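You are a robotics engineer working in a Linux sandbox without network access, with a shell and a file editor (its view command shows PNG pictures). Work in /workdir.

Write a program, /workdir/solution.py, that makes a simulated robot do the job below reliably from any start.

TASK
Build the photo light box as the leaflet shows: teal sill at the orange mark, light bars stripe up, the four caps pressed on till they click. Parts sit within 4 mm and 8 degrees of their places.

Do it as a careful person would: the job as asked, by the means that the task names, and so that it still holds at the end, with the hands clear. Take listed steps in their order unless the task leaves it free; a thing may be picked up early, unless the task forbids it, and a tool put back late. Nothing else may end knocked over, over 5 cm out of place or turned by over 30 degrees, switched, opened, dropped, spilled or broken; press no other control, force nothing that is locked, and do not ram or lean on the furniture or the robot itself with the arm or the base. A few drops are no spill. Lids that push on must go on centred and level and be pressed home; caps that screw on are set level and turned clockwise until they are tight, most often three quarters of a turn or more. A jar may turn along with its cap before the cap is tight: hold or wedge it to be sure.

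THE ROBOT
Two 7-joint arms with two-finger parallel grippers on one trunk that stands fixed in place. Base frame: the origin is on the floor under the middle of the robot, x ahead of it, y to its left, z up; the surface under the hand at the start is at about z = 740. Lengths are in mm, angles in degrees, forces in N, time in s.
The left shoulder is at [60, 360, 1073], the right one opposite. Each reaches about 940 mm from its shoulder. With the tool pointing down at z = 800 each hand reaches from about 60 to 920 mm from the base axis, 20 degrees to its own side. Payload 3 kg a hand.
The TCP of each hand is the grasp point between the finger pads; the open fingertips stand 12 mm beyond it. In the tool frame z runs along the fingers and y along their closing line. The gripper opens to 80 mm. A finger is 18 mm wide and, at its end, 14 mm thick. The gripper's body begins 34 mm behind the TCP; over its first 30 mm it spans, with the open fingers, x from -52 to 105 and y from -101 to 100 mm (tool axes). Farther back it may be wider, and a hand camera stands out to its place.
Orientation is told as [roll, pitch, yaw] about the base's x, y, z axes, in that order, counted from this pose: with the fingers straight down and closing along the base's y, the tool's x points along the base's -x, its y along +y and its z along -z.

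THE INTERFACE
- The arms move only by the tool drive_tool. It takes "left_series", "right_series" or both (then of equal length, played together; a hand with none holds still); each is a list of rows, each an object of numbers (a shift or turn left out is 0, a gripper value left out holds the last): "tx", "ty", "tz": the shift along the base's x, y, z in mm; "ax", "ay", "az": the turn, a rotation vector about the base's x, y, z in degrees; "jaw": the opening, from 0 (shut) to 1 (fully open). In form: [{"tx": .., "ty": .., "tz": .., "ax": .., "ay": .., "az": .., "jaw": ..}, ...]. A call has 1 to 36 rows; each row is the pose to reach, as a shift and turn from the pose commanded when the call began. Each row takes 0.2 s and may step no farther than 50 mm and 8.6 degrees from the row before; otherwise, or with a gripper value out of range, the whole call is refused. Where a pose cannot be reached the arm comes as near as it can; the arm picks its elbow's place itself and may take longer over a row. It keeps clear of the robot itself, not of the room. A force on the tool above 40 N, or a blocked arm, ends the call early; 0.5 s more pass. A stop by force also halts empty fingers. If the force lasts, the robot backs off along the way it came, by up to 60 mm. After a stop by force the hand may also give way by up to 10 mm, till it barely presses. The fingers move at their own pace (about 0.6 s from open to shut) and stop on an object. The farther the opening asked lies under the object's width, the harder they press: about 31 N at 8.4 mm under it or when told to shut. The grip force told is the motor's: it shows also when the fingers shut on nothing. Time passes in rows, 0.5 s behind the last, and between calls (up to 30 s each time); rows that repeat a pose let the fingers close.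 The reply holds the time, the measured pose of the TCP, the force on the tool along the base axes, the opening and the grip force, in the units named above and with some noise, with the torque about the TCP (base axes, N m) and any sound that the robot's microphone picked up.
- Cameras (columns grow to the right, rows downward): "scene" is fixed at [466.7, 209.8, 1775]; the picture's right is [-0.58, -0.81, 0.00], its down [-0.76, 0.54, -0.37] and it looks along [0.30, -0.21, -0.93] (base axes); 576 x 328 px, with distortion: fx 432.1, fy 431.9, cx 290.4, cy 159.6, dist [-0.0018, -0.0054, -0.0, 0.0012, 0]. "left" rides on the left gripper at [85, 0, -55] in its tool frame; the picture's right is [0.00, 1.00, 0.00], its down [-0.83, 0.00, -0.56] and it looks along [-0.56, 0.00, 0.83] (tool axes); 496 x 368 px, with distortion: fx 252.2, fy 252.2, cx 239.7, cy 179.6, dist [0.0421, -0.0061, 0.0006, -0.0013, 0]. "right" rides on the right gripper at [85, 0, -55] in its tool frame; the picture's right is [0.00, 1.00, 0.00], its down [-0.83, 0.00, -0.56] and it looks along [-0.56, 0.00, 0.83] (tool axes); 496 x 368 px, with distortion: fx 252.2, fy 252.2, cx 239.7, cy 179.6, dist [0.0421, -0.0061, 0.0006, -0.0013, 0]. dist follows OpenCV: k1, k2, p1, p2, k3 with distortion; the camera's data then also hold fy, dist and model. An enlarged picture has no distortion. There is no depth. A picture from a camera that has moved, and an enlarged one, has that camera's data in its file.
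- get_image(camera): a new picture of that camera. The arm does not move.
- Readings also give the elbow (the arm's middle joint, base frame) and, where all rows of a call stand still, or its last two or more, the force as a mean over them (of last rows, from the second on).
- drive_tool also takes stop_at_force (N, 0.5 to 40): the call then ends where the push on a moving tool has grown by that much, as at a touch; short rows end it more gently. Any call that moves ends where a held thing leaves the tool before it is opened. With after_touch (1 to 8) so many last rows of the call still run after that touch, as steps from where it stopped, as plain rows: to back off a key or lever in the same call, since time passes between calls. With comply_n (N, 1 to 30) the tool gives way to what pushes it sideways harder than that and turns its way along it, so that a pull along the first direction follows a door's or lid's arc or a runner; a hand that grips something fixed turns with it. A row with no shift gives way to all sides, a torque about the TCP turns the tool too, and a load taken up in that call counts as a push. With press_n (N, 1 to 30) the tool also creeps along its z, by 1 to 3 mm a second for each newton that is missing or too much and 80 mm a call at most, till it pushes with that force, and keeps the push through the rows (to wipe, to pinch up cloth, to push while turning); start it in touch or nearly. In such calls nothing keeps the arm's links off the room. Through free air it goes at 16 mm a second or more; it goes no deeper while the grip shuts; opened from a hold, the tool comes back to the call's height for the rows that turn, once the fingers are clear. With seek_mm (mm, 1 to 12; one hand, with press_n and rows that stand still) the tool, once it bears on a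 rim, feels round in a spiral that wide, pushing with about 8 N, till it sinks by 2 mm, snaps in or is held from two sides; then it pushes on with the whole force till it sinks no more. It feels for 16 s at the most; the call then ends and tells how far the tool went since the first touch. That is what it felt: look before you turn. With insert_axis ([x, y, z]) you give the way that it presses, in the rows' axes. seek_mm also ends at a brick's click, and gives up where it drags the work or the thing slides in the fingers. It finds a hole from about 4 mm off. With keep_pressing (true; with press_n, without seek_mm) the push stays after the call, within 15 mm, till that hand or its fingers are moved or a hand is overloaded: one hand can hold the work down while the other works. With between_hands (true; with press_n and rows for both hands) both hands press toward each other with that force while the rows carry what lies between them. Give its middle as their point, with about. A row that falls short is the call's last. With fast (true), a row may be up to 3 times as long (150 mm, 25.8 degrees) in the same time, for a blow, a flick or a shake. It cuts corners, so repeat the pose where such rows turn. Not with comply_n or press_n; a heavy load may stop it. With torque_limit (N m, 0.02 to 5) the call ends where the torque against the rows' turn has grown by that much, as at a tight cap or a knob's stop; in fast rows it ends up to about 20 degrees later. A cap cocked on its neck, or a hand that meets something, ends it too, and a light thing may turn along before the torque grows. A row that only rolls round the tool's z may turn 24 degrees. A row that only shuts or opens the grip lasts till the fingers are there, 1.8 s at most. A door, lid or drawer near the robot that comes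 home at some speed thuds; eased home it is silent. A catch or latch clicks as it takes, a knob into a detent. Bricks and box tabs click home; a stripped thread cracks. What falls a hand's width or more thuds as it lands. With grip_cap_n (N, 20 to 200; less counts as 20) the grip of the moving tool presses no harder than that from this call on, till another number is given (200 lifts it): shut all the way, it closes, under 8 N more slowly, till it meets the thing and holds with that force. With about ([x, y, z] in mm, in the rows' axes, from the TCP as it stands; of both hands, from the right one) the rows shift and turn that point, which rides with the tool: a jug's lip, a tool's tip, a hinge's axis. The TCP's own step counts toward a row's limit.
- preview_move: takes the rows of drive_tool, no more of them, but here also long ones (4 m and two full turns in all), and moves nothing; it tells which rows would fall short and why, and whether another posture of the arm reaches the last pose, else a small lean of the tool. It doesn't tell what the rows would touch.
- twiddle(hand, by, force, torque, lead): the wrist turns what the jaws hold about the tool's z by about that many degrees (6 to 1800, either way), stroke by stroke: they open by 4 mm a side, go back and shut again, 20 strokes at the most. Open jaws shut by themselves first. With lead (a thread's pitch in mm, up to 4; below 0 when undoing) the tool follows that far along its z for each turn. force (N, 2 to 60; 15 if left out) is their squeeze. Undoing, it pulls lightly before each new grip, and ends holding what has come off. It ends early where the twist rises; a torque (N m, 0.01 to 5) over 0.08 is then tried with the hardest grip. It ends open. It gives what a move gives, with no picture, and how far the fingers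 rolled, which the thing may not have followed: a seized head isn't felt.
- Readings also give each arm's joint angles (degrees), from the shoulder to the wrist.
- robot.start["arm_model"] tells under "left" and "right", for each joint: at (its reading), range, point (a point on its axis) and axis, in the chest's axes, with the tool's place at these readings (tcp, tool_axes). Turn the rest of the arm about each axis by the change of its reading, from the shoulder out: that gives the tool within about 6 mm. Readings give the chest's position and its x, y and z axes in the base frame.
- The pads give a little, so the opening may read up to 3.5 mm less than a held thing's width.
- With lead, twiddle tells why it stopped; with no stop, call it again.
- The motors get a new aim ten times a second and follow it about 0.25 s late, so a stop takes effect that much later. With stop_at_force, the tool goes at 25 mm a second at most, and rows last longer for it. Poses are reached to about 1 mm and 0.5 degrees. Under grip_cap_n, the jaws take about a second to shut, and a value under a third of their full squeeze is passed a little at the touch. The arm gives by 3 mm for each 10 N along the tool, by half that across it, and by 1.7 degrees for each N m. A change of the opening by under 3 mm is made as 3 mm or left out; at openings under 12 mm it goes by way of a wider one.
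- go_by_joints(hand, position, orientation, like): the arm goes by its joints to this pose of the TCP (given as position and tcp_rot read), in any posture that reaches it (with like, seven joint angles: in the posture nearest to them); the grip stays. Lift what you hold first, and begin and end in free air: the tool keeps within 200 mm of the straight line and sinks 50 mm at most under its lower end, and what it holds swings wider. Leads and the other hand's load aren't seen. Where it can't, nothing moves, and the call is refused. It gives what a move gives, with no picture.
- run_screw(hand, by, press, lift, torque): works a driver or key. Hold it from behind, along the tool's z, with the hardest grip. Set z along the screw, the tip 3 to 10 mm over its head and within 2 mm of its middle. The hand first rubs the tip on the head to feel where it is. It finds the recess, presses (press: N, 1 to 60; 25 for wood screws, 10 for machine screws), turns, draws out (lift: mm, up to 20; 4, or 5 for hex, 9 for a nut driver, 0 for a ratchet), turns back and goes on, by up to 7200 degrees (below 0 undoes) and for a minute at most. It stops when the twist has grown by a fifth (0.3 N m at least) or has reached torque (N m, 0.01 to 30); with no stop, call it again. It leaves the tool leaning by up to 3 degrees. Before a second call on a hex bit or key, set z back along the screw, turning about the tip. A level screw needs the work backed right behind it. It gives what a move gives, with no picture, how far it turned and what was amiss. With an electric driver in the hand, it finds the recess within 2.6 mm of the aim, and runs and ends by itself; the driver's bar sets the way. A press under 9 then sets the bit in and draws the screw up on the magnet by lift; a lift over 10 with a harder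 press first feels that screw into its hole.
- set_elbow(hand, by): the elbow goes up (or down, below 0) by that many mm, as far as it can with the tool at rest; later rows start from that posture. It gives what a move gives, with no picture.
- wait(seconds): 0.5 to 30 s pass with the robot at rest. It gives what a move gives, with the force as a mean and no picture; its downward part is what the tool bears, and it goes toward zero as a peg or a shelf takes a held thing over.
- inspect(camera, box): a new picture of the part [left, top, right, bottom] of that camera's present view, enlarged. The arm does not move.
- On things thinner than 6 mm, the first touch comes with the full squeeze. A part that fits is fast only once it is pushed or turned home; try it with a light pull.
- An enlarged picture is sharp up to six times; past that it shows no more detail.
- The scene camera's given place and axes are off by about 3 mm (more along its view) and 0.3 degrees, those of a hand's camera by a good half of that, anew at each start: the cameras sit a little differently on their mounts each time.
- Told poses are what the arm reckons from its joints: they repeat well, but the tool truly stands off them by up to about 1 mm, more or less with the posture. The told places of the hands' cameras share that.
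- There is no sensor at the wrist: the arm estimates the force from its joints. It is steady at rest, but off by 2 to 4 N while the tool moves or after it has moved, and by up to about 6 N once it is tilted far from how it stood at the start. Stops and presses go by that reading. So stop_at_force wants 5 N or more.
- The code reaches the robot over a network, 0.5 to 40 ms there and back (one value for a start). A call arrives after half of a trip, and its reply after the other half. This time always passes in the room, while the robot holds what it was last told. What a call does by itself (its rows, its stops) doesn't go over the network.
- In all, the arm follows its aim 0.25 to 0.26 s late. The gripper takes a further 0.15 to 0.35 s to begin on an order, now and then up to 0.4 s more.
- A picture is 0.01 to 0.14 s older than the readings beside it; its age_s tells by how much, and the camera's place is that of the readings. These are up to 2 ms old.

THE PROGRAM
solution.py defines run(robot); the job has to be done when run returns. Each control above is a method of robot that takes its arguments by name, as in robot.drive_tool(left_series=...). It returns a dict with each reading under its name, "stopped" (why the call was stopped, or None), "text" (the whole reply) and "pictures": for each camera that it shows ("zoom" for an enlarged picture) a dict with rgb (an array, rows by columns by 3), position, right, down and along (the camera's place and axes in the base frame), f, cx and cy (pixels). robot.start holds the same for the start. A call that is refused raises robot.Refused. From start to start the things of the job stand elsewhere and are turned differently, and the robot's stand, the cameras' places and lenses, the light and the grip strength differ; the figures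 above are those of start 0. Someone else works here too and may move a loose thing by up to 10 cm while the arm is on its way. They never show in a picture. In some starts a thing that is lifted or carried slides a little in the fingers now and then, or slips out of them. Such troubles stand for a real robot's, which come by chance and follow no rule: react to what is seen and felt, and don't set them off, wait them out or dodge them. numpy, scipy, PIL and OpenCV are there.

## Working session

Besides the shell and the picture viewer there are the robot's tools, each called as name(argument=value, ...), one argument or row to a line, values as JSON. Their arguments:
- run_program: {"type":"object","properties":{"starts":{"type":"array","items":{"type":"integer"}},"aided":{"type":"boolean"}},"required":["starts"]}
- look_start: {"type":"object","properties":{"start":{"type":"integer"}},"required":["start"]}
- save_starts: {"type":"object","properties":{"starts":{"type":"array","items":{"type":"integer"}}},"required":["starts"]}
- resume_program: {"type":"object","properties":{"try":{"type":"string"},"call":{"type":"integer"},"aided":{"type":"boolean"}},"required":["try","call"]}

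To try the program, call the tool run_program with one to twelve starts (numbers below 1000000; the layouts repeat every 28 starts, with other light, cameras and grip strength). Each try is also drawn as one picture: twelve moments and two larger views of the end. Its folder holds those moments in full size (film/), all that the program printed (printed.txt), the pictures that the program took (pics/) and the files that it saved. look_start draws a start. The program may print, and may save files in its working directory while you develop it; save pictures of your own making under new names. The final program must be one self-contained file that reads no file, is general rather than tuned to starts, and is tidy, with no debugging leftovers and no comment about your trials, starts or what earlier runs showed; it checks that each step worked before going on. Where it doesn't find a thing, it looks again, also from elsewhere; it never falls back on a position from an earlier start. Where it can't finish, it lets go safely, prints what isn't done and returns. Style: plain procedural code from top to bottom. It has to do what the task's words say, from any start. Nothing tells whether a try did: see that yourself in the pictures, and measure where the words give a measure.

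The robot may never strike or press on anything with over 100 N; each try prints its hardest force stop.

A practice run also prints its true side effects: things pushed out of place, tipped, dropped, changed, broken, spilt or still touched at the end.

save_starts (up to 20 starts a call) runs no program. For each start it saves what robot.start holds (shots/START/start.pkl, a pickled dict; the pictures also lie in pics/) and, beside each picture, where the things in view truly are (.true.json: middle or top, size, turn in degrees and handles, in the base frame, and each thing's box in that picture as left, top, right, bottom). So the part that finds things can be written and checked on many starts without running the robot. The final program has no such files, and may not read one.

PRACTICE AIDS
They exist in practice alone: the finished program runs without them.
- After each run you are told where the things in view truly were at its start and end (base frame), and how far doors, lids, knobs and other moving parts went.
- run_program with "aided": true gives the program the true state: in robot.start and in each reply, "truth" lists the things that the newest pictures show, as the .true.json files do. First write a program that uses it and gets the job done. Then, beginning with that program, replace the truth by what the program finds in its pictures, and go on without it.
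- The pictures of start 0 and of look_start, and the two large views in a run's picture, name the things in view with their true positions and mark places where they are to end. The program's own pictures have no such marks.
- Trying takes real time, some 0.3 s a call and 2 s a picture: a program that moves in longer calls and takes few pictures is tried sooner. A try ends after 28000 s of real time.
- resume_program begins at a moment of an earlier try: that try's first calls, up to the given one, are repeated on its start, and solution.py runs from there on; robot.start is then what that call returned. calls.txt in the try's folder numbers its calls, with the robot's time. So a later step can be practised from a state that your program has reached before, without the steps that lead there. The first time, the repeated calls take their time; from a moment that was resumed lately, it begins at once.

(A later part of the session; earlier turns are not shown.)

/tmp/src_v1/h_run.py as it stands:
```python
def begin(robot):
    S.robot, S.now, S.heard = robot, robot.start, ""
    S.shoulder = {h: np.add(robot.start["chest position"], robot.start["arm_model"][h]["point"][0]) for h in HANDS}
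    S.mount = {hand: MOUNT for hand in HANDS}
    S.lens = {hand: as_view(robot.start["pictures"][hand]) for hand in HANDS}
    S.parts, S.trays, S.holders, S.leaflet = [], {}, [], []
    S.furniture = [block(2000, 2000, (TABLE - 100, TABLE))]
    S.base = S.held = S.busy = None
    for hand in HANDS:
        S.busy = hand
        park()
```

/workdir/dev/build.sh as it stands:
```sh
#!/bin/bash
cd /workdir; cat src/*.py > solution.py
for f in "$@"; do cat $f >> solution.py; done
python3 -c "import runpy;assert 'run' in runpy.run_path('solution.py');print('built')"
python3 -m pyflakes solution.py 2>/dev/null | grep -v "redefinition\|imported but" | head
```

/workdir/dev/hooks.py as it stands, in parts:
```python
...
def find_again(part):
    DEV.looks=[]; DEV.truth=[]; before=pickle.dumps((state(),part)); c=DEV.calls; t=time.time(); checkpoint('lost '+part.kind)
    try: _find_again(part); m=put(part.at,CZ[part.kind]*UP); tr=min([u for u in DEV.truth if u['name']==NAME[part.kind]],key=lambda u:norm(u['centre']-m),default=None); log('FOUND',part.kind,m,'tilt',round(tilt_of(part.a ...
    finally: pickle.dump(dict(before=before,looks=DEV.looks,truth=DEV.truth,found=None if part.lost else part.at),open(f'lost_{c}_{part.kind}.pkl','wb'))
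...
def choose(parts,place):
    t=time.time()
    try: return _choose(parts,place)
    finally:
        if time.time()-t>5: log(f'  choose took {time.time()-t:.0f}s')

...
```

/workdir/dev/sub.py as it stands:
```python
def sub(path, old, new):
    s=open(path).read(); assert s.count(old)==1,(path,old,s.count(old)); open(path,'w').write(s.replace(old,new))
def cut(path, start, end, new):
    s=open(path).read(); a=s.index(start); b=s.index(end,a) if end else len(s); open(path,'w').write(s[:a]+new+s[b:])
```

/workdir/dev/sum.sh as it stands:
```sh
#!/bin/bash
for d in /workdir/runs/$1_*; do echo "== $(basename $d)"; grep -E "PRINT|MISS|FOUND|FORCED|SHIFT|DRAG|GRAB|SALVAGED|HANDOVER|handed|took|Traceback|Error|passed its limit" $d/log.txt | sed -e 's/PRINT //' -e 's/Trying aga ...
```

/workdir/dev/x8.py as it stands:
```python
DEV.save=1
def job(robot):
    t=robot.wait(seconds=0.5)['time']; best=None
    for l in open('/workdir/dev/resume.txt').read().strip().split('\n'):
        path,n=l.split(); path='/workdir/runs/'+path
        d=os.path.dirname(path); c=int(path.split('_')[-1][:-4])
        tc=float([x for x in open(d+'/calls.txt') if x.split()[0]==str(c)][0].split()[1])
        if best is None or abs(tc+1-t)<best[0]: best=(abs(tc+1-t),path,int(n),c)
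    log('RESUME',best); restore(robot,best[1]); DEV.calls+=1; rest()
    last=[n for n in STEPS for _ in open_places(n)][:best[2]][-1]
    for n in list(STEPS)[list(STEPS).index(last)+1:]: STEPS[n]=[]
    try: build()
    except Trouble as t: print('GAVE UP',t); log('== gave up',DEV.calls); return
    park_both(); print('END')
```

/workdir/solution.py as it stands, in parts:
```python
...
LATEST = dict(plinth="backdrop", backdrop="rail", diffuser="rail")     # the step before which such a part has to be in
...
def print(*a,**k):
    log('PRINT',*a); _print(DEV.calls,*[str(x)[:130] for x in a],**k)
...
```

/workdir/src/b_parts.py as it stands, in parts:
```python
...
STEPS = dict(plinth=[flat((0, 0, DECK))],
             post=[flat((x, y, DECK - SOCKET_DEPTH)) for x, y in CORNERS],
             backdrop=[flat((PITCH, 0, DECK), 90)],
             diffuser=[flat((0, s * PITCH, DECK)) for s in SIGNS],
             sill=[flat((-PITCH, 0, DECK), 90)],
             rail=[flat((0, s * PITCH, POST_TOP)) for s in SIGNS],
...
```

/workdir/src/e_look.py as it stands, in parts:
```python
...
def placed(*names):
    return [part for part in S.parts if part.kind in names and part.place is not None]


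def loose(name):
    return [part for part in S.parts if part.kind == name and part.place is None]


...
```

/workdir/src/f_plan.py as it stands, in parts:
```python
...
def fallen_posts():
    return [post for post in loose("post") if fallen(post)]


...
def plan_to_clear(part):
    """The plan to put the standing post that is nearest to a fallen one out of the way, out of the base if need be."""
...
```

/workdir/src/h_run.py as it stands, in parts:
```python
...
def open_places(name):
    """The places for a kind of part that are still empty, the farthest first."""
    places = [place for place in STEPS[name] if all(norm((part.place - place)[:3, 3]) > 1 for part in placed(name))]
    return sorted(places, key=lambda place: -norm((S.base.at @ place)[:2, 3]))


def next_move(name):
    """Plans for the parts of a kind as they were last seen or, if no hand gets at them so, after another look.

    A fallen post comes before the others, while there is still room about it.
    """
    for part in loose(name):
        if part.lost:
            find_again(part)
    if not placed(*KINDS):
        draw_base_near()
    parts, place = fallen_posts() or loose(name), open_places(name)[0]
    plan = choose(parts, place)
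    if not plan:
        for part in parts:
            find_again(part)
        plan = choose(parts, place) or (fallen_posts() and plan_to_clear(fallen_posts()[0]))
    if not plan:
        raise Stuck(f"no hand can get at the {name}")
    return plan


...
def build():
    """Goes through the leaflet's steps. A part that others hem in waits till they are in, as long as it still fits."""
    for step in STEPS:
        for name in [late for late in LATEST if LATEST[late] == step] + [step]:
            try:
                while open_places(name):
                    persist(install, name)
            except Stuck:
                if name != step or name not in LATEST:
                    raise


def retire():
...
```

View /workdir/runs/058_start215/film.png

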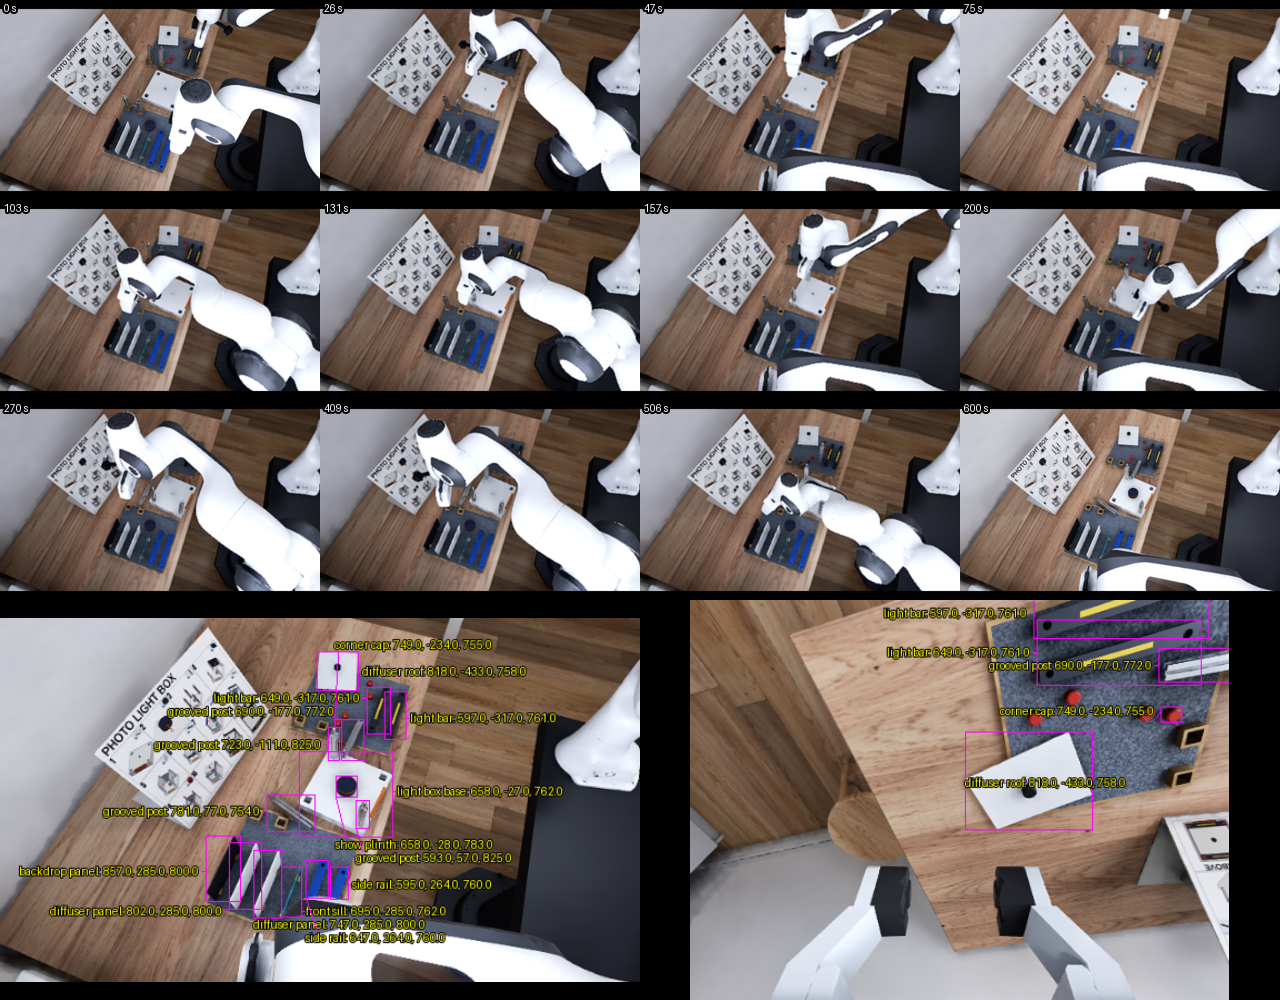

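```bash
cd /workdir && grep -E "^(23[6-9]|24[0-7]|29[4-9]|30[0-2]) " runs/059_start252/joints.txt | cut -c1-220; grep -E "^(82[2-9]|83[01]) " runs/057_start252/joints.txt | cut -c1-220; grep -n -B8 -A3 "slipped" runs/059_start252/log.txt | cut -c1-160; grep -B8 -A3 "slipped" runs/057_start252/log.txt | cut -c1-160
```

```text
236 drive_tool [617.6, 154.6, 810.0] [0.1, -25.5, -5.5] [38.6, 32.1, -16.6, 131.4, 1.8, -6.4, 19.0] [0.8, 2.7, 3.2] 32.3
237 drive_tool [617.5, 153.7, 784.1] [0.3, -25.0, -5.5] [37.3, 36.0, -15.1, 129.7, 2.0, -8.2, 19.3] [0.1, 1.5, 2.1] 32.3
238 drive_tool [618.1, 153.7, 765.6] [0.3, -25.0, -5.5] [36.4, 39.0, -14.2, 128.4, 2.1, -9.9, 19.5] [0.7, 2.6, 0.9] 32.3
240 drive_tool [618.0, 153.8, 765.5] [0.3, -25.0, -5.6] [36.4, 39.0, -14.1, 128.4, 2.1, -9.9, 19.5] [0.8, 2.6, 1.2] 17.7
241 drive_tool [617.7, 153.8, 795.2] [0.3, -24.9, -5.6] [37.7, 34.3, -15.6, 130.3, 2.0, -7.0, 19.0] [1.1, 2.2, 2.3] 17.7
245 drive_tool [618.0, 154.5, 861.7] [0.2, -25.0, -5.5] [42.4, 24.5, -20.7, 133.2, 1.3, 0.1, 18.4] [1.8, 3.4, 1.7] 0.0
246 wait [618.0, 154.4, 861.7] [0.3, -25.0, -5.5] [42.4, 24.5, -20.7, 133.2, 1.2, 0.1, 18.5] [1.7, 3.5, 2.1] 0.0
247 drive_tool [618.0, 154.4, 861.7] [0.3, -25.0, -5.5] [42.4, 24.5, -20.7, 133.2, 1.2, 0.1, 18.5] [1.5, 3.5, 2.2] 31.9
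295 drive_tool [616.3, 153.9, 765.4] [0.7, -25.1, -5.7] [37.6, 39.2, -18.3, 128.2, -14.7, -9.9, 35.1] [1.1, 2.4, 3.4] 17.7
296 drive_tool [616.2, 154.3, 794.9] [0.5, -25.3, -5.6] [37.8, 34.4, -18.6, 130.3, -15.1, -7.5, 34.4] [0.6, 4.0, 1.7] 17.7
300 drive_tool [616.4, 155.1, 912.0] [0.5, -25.4, -5.6] [35.8, 16.1, -17.0, 133.8, -19.0, 6.7, 33.4] [-0.5, 2.9, 2.8] 0.0
301 wait [616.4, 154.8, 912.0] [0.5, -25.4, -5.6] [35.9, 16.1, -17.0, 133.8, -19.0, 6.7, 33.4] [-0.6, 3.0, 2.7] 0.0
302 drive_tool [616.4, 154.8, 912.0] [0.5, -25.4, -5.6] [35.9, 16.1, -17.0, 133.8, -19.0, 6.7, 33.4] [-0.4, 3.1, 2.6] 31.9
823 drive_tool [686.3, -362.3, 921.3] [-0.1, -0.1, 0.3] [-7.6, 23.6, 7.9, 109.7, -4.5, 46.8, 2.4] [-0.8, 1.9, 0.7] 32.3
824 drive_tool [687.0, -363.3, 897.0] [0.5, 0.1, 0.3] [-7.8, 26.1, 7.9, 109.8, -4.2, 44.5, 1.9] [-0.5, 0.5, 0.0] 32.3
825 drive_tool [686.1, -363.0, 896.0] [-0.1, -0.2, 0.4] [-7.4, 25.9, 7.6, 110.3, -4.9, 43.9, 2.6] [-0.2, 0.6, -0.4] 32.3
826 drive_tool [686.5, -362.0, 876.5] [-0.1, -0.2, 0.4] [-7.1, 28.0, 7.3, 110.3, -5.3, 41.8, 2.9] [0.0, 0.2, -0.1] 32.3
828 drive_tool [686.5, -362.1, 876.7] [-0.1, -0.2, 0.4] [-7.1, 27.9, 7.3, 110.4, -5.3, 41.8, 2.9] [0.1, 0.0, 0.0] 17.9
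829 drive_tool [686.9, -362.4, 906.7] [-0.1, -0.2, 0.3] [-7.3, 25.0, 7.6, 110.0, -4.7, 45.1, 2.5] [-0.4, 1.4, -0.9] 7.0
830 wait [686.8, -362.3, 906.7] [-0.1, -0.2, 0.3] [-7.3, 25.0, 7.6, 110.0, -4.6, 45.1, 2.5] [-0.2, 1.5, -1.3] 7.0
831 drive_tool [686.8, -362.3, 906.7] [-0.1, -0.2, 0.3] [-7.3, 25.0, 7.6, 110.0, -4.6, 45.1, 2.5] [-0.3, 1.4, -1.3] 32.1
170-  fit164 measure sup 0.78 at [745.88 141.64 757.02] d [-0.65  0.46 -0.29] [-0.04 -0.19 -1.15]
171-  fit165 measure sup 0.82 at [745.7  142.14 756.99] d [0.44 0.37 0.22] [0.05 0.22 0.18]
172-  fit166 measure sup 0.67 at [745.39 141.97 757.05] d [0.5  0.21 0.51] [ 0.04  0.22 -0.15]
173-  fit167 measure_in_hand sup 0.77 at [745.26 141.84 786.6 ] d [-0.09  0.02 -0.17] [-0.24 -0.44  0.1 ]
174-  fit168 measure_in_hand sup 0.79 at [746.31 141.75 786.64] d [-0.84  0.04 -1.24] [-0.13  0.13  0.1 ]
175-  fit169 measure_in_hand sup 0.41 at [736.63 142.63 787.34] d [-1.42  0.22  8.61] [-0.2   2.44  0.09]
176-  fit170 measure_in_hand sup 0.29 at [745.38 141.98 786.87] d [-1.25 -0.04 -0.28] [-0.17  5.02  0.05]
177-  STOP 245 stopped in row 4 (left hand): the held thing left the tool
178:PRINT Trying again: the post slipped out of the fingers.
179-== checkpoint lost post call 248 t 367.2
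180-  fit171 telltale sup 0.35 at [598.37 154.86 756.96] d [ 0.01  0.07 -0.13] [-0.15  0.02  0.  ]
181-  fit172 telltale sup 0.29 at [599.72 151.75 761.88] d [ 0.06 -0.01  0.08] [0.03 0.13 0.  ]
--
312-  fit300 measure sup 0.86 at [744.32 141.49 757.13] d [ 0.27 -0.37  0.31] [-0.06  0.12  0.26]
313-  fit301 measure sup 0.74 at [744.5  141.96 757.25] d [ 0.28 -0.19  0.17] [ 0.08  0.07 -0.01]
314-  fit302 measure_in_hand sup 0.77 at [744.49 141.85 787.12] d [ 0.13  0.02 -0.09] [-0.   -0.39  0.12]
315-  fit303 measure_in_hand sup 0.77 at [745.88 141.7  787.15] d [-0.45  0.01 -1.49] [0.18 0.22 0.09]
316-  fit304 measure_in_hand sup 0.40 at [737.64 142.59 787.68] d [-0.82  0.16  6.87] [0.05 2.56 0.15]
317-  fit305 measure_in_hand sup 0.29 at [744.75 141.96 787.33] d [-1.05  0.13 -0.43] [0.03 4.98 0.1 ]
318-  STOP 300 stopped in row 7 (left hand): the held thing left the tool
319-  TEXT 300 heard: thud
320:PRINT Trying again: the post slipped out of the fingers.
321-== checkpoint lost post call 303 t 480.9
322-  fit306 telltale sup 0.39 at [757.64 140.54 757.19] d [ 0.01 -0.03  0.06] [0.07 0.04 0.  ]
323-  fit307 telltale sup 0.51 at [753.28 138.31 758.82] d [ 0.04 -0.02 -0.05] [ 0.06  0.11 -0.  ]
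  fit850 measure_in_hand sup 0.56 at [723.99  28.61 790.15] d [ 0.47 -0.01  5.46] [-0.08  1.86 -0.02]
   lowered [-0.47 -0.07  0.26] [-1.1, 3.3, 5.8]
  fit851 measure sup 0.85 at [745.29  46.76 745.29] d [ 0.52 -0.19 -0.35] [-0.16  0.32 -0.03]
== checkpoint post call 815 t 1475.8
PLAN post right 0.1 0 [  0.   0. 125.] 0 0
  fit852 measure sup 0.87 at [ 686.83 -362.58  748.42] d [-0.04 -0.15 -0.2 ] [ 0.05 -0.13  1.17]
  fit853 measure sup 0.86 at [ 686.84 -362.6   748.24] d [ 0.17  0.02 -0.18] [-0.02  0.07 -0.05]
  fit854 measure sup 0.86 at [ 686.84 -362.59  748.3 ] d [ 0.09  0.01 -0.12] [-0.01  0.03 -0.02]
PRINT Trying again: the post slipped out of the fingers.
== checkpoint lost post call 832 t 1499.6
  fit855 telltale sup 0.31 at [ 839.56 -447.23  743.76] d [-0.04  0.07 -0.09] [-0.19 -0.11  0.  ]
  fit856 telltale sup 0.42 at [ 834.15 -444.57  747.57] d [ 0.03 -0.05 -0.07] [0.12 0.07 0.  ]
```

```bash
cd /workdir && cat > /tmp/ed.py <<'EOF'
exec(open('/workdir/dev/sub.py').read())
H='/workdir/src/h_run.py'
sub(H,'''    parts, place = fallen_posts() or loose(name), open_places(name)[0]
    plan = choose(parts, place)
    if not plan:
        for part in parts:
            find_again(part)
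        plan = choose(parts, place) or (fallen_posts() and plan_to_clear(fallen_posts()[0]))
''','''    down, place = fallen_posts() if name == "post" else [], open_places(name)[0]
    plan = choose(down or loose(name), place)
    if not plan:
        for part in down or loose(name):
            find_again(part)
        plan = choose(down or loose(name), place) or (down and plan_to_clear(down[0]))
''')
sub('/workdir/dev/x8.py','''    last=[n for''','''    if placed('post') and open_places('post'): STEPS['plinth']=[]
    last=[n for''')
EOF
python3 /tmp/ed.py && dev/build.sh dev/hooks.py dev/x8.py
```

```text
built
```

resume_program(
  try="052_start215",
  call=264,
  aided=true,
)

```text
start 215: the program ran to its end; ended at 863 s after 257 calls; force stops 0; side effects: none; picture: runs/061_start215/film.png
truly, at the start (base frame, mm): light box base middle [707.0, -42.0, 762.0], turned -95.0 degrees; show plinth middle [714.0, 172.0, 759.0], turned 91.0 degrees; grooved post middle [855.0, 118.0, 827.0], turned -90.0 degrees; grooved post middle [857.0, -205.0, 827.0], turned -90.0 degrees; grooved post middle [785.0, 118.0, 827.0], turned -90.0 degrees; grooved post middle [787.0, -205.0, 827.0], turned -90.0 degrees; backdrop panel middle [857.0, 285.0, 800.0], turned -90.0 degrees; diffuser panel middle [802.0, 285.0, 800.0], turned -90.0 degrees; diffuser panel middle [747.0, 285.0, 800.0], turned -90.0 degrees; front sill middle [695.0, 285.0, 762.0], turned -90.0 degrees; side rail middle [647.0, 264.0, 760.0], turned -90.0 degrees; light bar middle [649.0, -317.0, 761.0], turned -90.0 degrees; side rail middle [595.0, 264.0, 760.0], turned -90.0 degrees; light bar middle [597.0, -317.0, 761.0], turned -90.0 degrees; diffuser roof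 middle [818.0, -433.0, 758.0], turned -75.0 degrees; corner cap middle [749.0, -234.0, 755.0], turned 60.0 degrees
truly, at the end (base frame, mm): light box base middle [658.0, -27.0, 762.0], turned -97.0 degrees; show plinth middle [714.0, 172.0, 759.0], turned 91.0 degrees; grooved post middle [742.0, 38.0, 825.0], turned 83.0 degrees; grooved post middle [593.0, 57.0, 825.0], turned -97.0 degrees; grooved post middle [575.0, -92.0, 825.0], turned -97.0 degrees; grooved post middle [723.0, -111.0, 825.0], turned -96.0 degrees; backdrop panel middle [857.0, 285.0, 800.0], turned -90.0 degrees; diffuser panel middle [802.0, 285.0, 800.0], turned -90.0 degrees; diffuser panel middle [747.0, 285.0, 800.0], turned -90.0 degrees; front sill middle [695.0, 285.0, 762.0], turned -90.0 degrees; side rail middle [647.0, 264.0, 760.0], turned -90.0 degrees; light bar middle [649.0, -317.0, 761.0], turned -90.0 degrees; side rail middle [595.0, 264.0, 760.0], turned -90.0 degrees; light bar middle [597.0, -317.0, 761.0], turned -90.0 degrees; diffuser roof middle [818.0, -433.0, 758.0], turned -75.0 degrees; corner cap middle [749.0, -234.0, 755.0], turned 60.0 degrees
521 END
```

```bash
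cd /workdir && dev/sum.sh 061
```

```text
== 061_start215
  choose took 9s
FOUND post [802.83  -0.17 749.04] tilt 90 83s ('err', ([-1.17, -2.17,  0.04]), 90)
  choose took 8s
SHIFT post right 1.9 -10 [  0.   0. 125.] 0 0
FOUND post [ 686.01 -261.26  827.63] tilt 0 64s ('err', ([-0.99, -1.26,  0.63]), 0)
  choose took 11s
DRAG post left by [ -3.45 -79.93   0.  ] open 80 tooltilt 18 call 354
FOUND post [799.62 -79.55 748.38] tilt 90 76s ('err', ([-1.38, -1.55, -0.62]), 90)
SHIFT post right 17.2 -65 [ -8.16   0.   128.8 ] -20 0
FOUND post [728.16 113.37 827.51] tilt 0 74s ('err', ([-0.84, -1.63,  0.51]), 0)
END
```

```bash
cd /workdir && cp -r src dev/src_bak9 && for d in runs/05[2345]_*; do echo -n "$(basename $d): "; grep "== checkpoint" $d/log.txt | awk '$3!="lost" && $3!="found"{printf "%s ", substr($3,1,4)}'; echo; done; grep -E "PRINT|FORCED|FOUND|PLAN" runs/052_start215/log.txt | head; cat src/c_fit.py
```

```text
052_start210: post post post post diff diff 
052_start211: post post post post back diff diff 
052_start212: post post post post diff diff 
052_start213: post post post post back diff diff 
052_start214: post post post post gave gave 
052_start215: post post post gave 
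053_start224: plin post post post post back diff diff sill rail rail bar bar cap cap cap cap roof 
053_start225: plin post post post post back diff diff sill rail rail bar bar cap cap cap cap roof 
053_start226: plin post post post post back diff diff sill rail rail bar bar cap cap cap cap roof 
053_start227: plin post post post post back diff diff sill rail rail bar 
053_start228: plin post post post post back diff diff sill rail rail bar bar cap cap cap cap roof 
053_start229: plin post post post post back diff diff sill rail rail bar bar cap cap cap cap roof 
053_start230: plin post post post post back diff diff sill rail rail bar bar cap cap cap cap roof 
053_start231: plin post post post post back diff diff sill rail rail bar bar cap cap cap cap roof 
053_start232: plin post post post post back diff diff sill rail rail bar bar cap cap cap cap roof 
053_start233: plin post post post post back diff diff sill rail rail bar bar cap cap cap cap roof 
054_start234: plin post post post post back diff diff sill rail rail bar bar cap cap cap cap roof 
054_start235: plin post post post post back diff diff sill rail rail bar bar cap cap cap cap roof 
054_start236: plin post post post post back diff diff sill rail rail bar bar cap cap cap cap roof 
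054_start237: plin post post post post back diff diff sill rail rail bar bar cap cap cap cap roof 
054_start238: plin post post post post back diff diff sill rail rail bar bar cap cap cap cap roof 
054_start239: plin post post post post back diff diff sill rail rail bar bar cap cap cap cap roof 
054_start240: plin post post post post back diff diff sill rail rail bar bar cap cap cap cap roof 
054_start241: plin post post post post back diff diff sill rail rail bar bar cap cap cap cap roof 
054_start242: plin post post post post back diff diff sill rail rail bar bar cap cap cap cap roof 
054_start243: plin post post post post back diff diff sill rail rail bar bar cap cap cap cap roof 
055_start252: plin post post post gave 
055_start253: plin post post post gave 
055_start254: plin post post post post back diff diff 
055_start255: plin post post post post back diff diff 
055_start256: plin post post post post back diff diff 
055_start257: plin post post post post back diff diff 
055_start258: plin post post post post diff diff back 
055_start259: plin post post post post back diff diff 
PLAN post left 0.1 0 [  0.   0. 125.] 0 0
PLAN post right 0.1 0 [  0.   0. 125.] 0 0
PLAN post right 0.5 -10 [  0.   0. 125.] 0 0
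PLAN post left 1.2 -20 [  0.   0. 125.] 0 0
PRINT again 195 the post slipped out of the fingers
FOUND post [802.92  -0.1  749.12] tilt 90 100s ('err', array([-1.08, -2.1 ,  0.12]), 90)
FOUND post [802.82   0.01 749.23] tilt 90 99s ('err', array([-1.18, -1.99,  0.23]), 90)
PRINT stuck 264
PRINT GAVE UP ('post',) 264
PRINT Stopped, as stuck. Not yet in place: post, backdrop, diffuser.
# ---------------------------------------------------------------- fitting edges to pictures

def project(view, points):
    q = (np.asarray(points, float) - view["eye"][:3, 3]) @ view["eye"][:3, :3]
    depth = np.maximum(q[..., 2], 1e-3)
    x, y = np.clip(q[..., 0] / depth, -3, 3), np.clip(q[..., 1] / depth, -3, 3)
    if view["dist"] is not None:
        k1, k2, p1, p2, k3 = view["dist"]
        r = np.minimum(x * x + y * y, 2)
        s = 1 + r * (k1 + r * (k2 + r * k3))
        x, y = x * s + 2 * p1 * x * y + p2 * (r + 2 * x * x), y * s + p1 * (r + 2 * y * y) + 2 * p2 * x * y
    return np.stack([x * view["f"] + view["cx"], y * view["f"] + view["cy"]], -1)


def inside(view, pixels, border):
    size = np.array(view["image"].shape[1::-1])
    return ((pixels > border) & (pixels < size - 1 - border)).all(-1)


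def sample(image, pixels):
    pixels = pixels.astype(np.float32)
    return cv2.remap(image, pixels[..., 0], pixels[..., 1], cv2.INTER_LINEAR, borderMode=cv2.BORDER_REPLICATE)


def slopes(view, blur):
    """The picture's colour gradients along its rows and columns at that scale; if faint, against those about them."""
    blur = round(float(np.clip(blur, 0.7, 5)) * 2 + 0.01) / 2
    if blur not in view:
        image = cv2.GaussianBlur(view["image"], (0, 0), blur)
        view[blur] = [cv2.Sobel(image, cv2.CV_32F, a, 1 - a, ksize=1) * (blur + 0.5) for a in (1, 0)]
        if view.get("faint"):
            around = cv2.GaussianBlur(np.hypot(*norm(view[blur])), (0, 0), 12)
            view[blur] = np.array(view[blur]) * 14 / (3 + around[..., None])
    return view[blur]


def edge_strength(view, blur, pixels, across):
    """The step in colour at these pixels, taken across each point's edge."""
    gx, gy = slopes(view, blur)
    return norm(sample(gx, pixels) * across[:, None, None, 0] + sample(gy, pixels) * across[:, None, None, 1])


def edge_points(view, outline, T):
    """The visible points of an outline: their pixels, normals and motion with the pose."""
    eye = view["eye"][:3, 3]
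    rows, own = outline(put(inv(T), eye))
    world = put(T, rows[:, :3])
    pixels = project(view, world)
    keep = inside(view, pixels, 4)
    keep[keep] = ~(hidden(eye, world[keep], moved(T, own), -0.2) | hidden(eye, world[keep], view["cover"], 0.8))
    rows, pixels = rows[keep], pixels[keep]
    along = project(view, put(T, rows[:, :3] + 0.01 * rows[:, 3:])) - pixels
    along /= np.maximum(norm(along), 1e-9)[:, None]
    motion = np.stack([project(view, put(T @ pose(d[:3], d[3:]), rows[:, :3])) - pixels
                       for d in 0.01 * np.eye(6)], -1) * 100
    scale = view["f"] / np.median(norm(world[keep] - eye)) if keep.any() else 1.0
    return dict(view=view, rows=rows, pixels=pixels, along=along, across=along[:, ::-1] * (-1, 1), motion=motion,
                scale=scale)


def nearest_edges(points, reach):
    """For each point, how far across its edge the picture's edge lies, and how clear that is."""
    reach = max(reach * points["scale"], 2.0)
    steps = np.arange(-np.ceil(reach) - 1, np.ceil(reach) + 1.1, 0.5)
    line = points["pixels"][:, None] + steps[None, :, None] * points["across"][:, None]
    stride = max(0.4 * points["scale"], 1.0) * points["along"][:, None]
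    strength = sum(edge_strength(points["view"], 0.12 * points["scale"], line + k * stride, points["across"])
                   for k in (-1, 0, 1)) / 3
    before, middle, after = strength[:, :-2], strength[:, 1:-1], strength[:, 2:]
    merit = np.sqrt(middle) * ((middle >= before) & (middle > after)) / (1 + (steps[1:-1] / reach) ** 2)
    pick = np.arange(len(merit)), merit.argmax(1)
    bend = np.minimum(before[pick] - 2 * middle[pick] + after[pick], -1e-6)
    offset = steps[1:-1][pick[1]] + 0.25 * np.clip((before[pick] - after[pick]) / bend, -1, 1)
    return offset, np.clip((middle[pick] - 6) / 24, 0, 1) * (merit[pick] > 0)


def refine(views, outline, guess, spread, change, reaches):
    """Improves a change of pose by robust least squares; also gives the share of edges that agree."""
    for reach in reaches:
        normal = np.diag(1 / np.maximum(spread, 1e-4) ** 2)
        pull = -normal @ change
        weight = count = 0.0
        for view in views:
            points = edge_points(view, outline, guess @ pose(change[:3], change[3:]))
            if not len(points["pixels"]):
                continue
            offset, clear = nearest_edges(points, reach)
            slope = np.einsum("ni,nij->nj", points["across"], points["motion"])
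            noise = max(0.5, 0.12 * points["scale"])
            w = clear / (1 + (offset / max(noise, 0.35 * reach * points["scale"])) ** 2) / (2.5 * noise) ** 2
            normal += slope.T @ (slope * w[:, None])
            pull += slope.T @ (offset * w)
            weight += (clear * np.exp(-0.5 * (offset / (1.8 * noise)) ** 2)).sum()
            count += len(offset)
        change = change + np.linalg.solve(normal, pull)
    return change, weight / max(count, 12, 25 * len(views) - 25)


def about(outline, pivot):
    """The same outline, told in a frame that stands at the pivot."""
    back = inv(pivot)

    def turned(eye):
        rows, solids = outline(put(pivot, eye))
        return np.c_[put(back, rows[:, :3]), rows[:, 3:] @ back[:3, :3].T], moved(back, solids)
    return turned


def fit(views, outline, guess, spread, search=None, pivot=np.eye(4)):
    """The pose near a guess at which an outline matches the pictures best.

    spread: how far the guess may be off (mm and degrees, in the pivot's axes); search: the same for a wider,
    coarse search that comes first. Gives the pose and the share of edges that agree.
    """
    spread, outline, guess = np.array(spread, float), about(outline, pivot), guess @ pivot
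    starts = [np.zeros(6)]
    if search is not None:
        search = np.array(search, float)
        sets = [p for p in (edge_points(v, outline, guess) for v in views) if len(p["pixels"])]
        random = np.random.default_rng(0)
        tries, size = random.uniform(-1, 1, (3000, 6)) * search, search / 8
        for blur in (0.7, 0.4, 0.25):
            score = np.zeros(len(tries))
            for p in sets:
                some = slice(None, None, len(p["pixels"]) // 120 + 1)
                pixels = p["pixels"][some, None] + np.einsum("nij,kj->nki", p["motion"][some], tries)
                strength = edge_strength(p["view"], blur * p["scale"], pixels, p["across"][some])
                score += (strength / (strength + 40)).sum(0) * some.step
            starts = []
            for candidate in tries[np.argsort(-score)[:400]]:
                if len(starts) < 5 and all((np.abs(candidate - s) > search / 6).any() for s in starts):
                    starts.append(candidate)
            tries = np.repeat(starts, 200, 0) + random.normal(size=(200 * len(starts), 6)) * size
            size = size / 2.5
        spread = np.maximum(spread, search)
    results = [refine(views, outline, guess, spread, s, (1.2, 0.8, 0.6)) for s in starts]
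    change = max(results, key=lambda r: r[1])[0]
    change, support = refine(views, outline, guess, spread, change, (0.5, 0.4, 0.4))
    return guess @ pose(change[:3], change[3:]) @ inv(pivot), support
```

```bash
cd /workdir && cat > /tmp/ed.py <<'EOF'
exec(open('/workdir/dev/sub.py').read())
H='/workdir/src/h_run.py'
sub(H,'''                if name != step or name not in LATEST:
                    raise
''','''                if name != step or name not in LATEST:
                    raise
                print(f"The {name} is hemmed in, so it is put in later than the leaflet shows.")
''')
EOF
python3 /tmp/ed.py && dev/build.sh && awk 'length>120{print FILENAME": "FNR}' solution.py; python3 - <<'EOF'
import re,ast
s=open('/workdir/solution.py').read(); t=ast.parse(s)
names=[]
for n in t.body:
    if isinstance(n,(ast.FunctionDef,ast.ClassDef)): names.append(n.name)
    elif isinstance(n,ast.Assign):
        for x in ast.walk(n.targets[0]):
            if isinstance(x,ast.Name): names.append(x.id)
print([n for n in names if len(re.findall(r'\b'+n+r'\b',s))<2], len(names), len(set(names)))
EOF
grep -n "open(\|truth\|pickle\|DEV" solution.py; wc -l solution.py; python3 -m pyflakes solution.py; grep -n -B3 -A2 "^# -----" solution.py | head -80
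```

```text
built
[] 241 241
2280 solution.py
16-from scipy.optimize import least_squares
17-from scipy.spatial.transform import Rotation
18-
19:# ---------------------------------------------------------------- poses and solids
20-# A pose is a 4 x 4 matrix. A solid is (pose of its middle, half sizes, whether it is round).
21-
--
128-    return out
129-
130-
131:# ---------------------------------------------------------------- the kit
132-# Each part has its origin in the middle of its underside, z up and x along its length. An outline gives,
133-# for an eye in that frame, rows of (edge point, edge direction) and the solids that may hide them.
--
298-LATEST = dict(plinth="backdrop", backdrop="rail", diffuser="rail")     # the step before which such a part has to be in
299-
300-
301:# ---------------------------------------------------------------- fitting edges to pictures
302-
303-def project(view, points):
--
439-    return guess @ pose(change[:3], change[3:]) @ inv(pivot), support
440-
441-
442:# ---------------------------------------------------------------- the arms
443-
444-HANDS = ("left", "right")
--
738-            raise Trouble(f"the {hand} arm was stopped while lining up")
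739-
740-
741:# ---------------------------------------------------------------- looking
742-
743-MOUNT = pose((85, 0, -55), (0, -33.82, 0)) @ spun(90)       # a hand's camera in the tool frame
--
839-    return hand
840-
841-
842:# ---------------------------------------------------------------- finding the things
843-
844-def grain(light):
--
1082-    S.base.at = flat(base[:3, 3], yaw_of(base))
1083-
1084-
1085:# ---------------------------------------------------------------- finding a part again, however it lies
1086-
1087-LOOK_ALIKE = [("diffuser", "roof", "base"), ("backdrop", "bar", "plinth"),
--
1294-    raise Trouble("the base was not found")
1295-
1296-
1297:# ---------------------------------------------------------------- choosing a hand and a grip
1298-
1299-# How far above its place a part first meets something.
--
1628-                return plan
1629-    return None
1630-
1631:# ---------------------------------------------------------------- measuring a part from close by
1632-
1633-def landmarks(part):
--
1720-    return pose((0, -(in_hand @ KINDS[name].solids[0][0])[1, 3], 0)) @ in_hand
1721-
1722-
1723:# ---------------------------------------------------------------- taking a part and letting go of it
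1724-
1725-def close_in(hand, goal, out=UP, bite=20):
--
1843-    measure_in_hand(hand)
1844-
1845-
1846:# ---------------------------------------------------------------- getting a fallen plate or beam back
1847-
1848-def meeting(giver, held, taken):
--
1940-        plan.spot = free_spot(hand, part, [inv(part.in_hand)])[0]
1941-
1942-
python3.13: No module named pyflakes
```

```bash
cd /workdir && echo >> src/f_plan.py && dev/build.sh && sed -n 1626,1634p solution.py && cp solution.py dev/solution_v1.py && ls runs/054_start243 | grep -v "^fit\|^state\|^lost"
```

```text
built
            plan = min((plan_to_shift(hand, post) for hand in S.hands), key=lambda plan: plan.cost)
            if np.isfinite(plan.cost):
                return plan
    return None


# ---------------------------------------------------------------- measuring a part from close by

def landmarks(part):
calls.txt
film
film.png
joints.txt
log.txt
pics
printed.txt
solution.py
truth.txt
```

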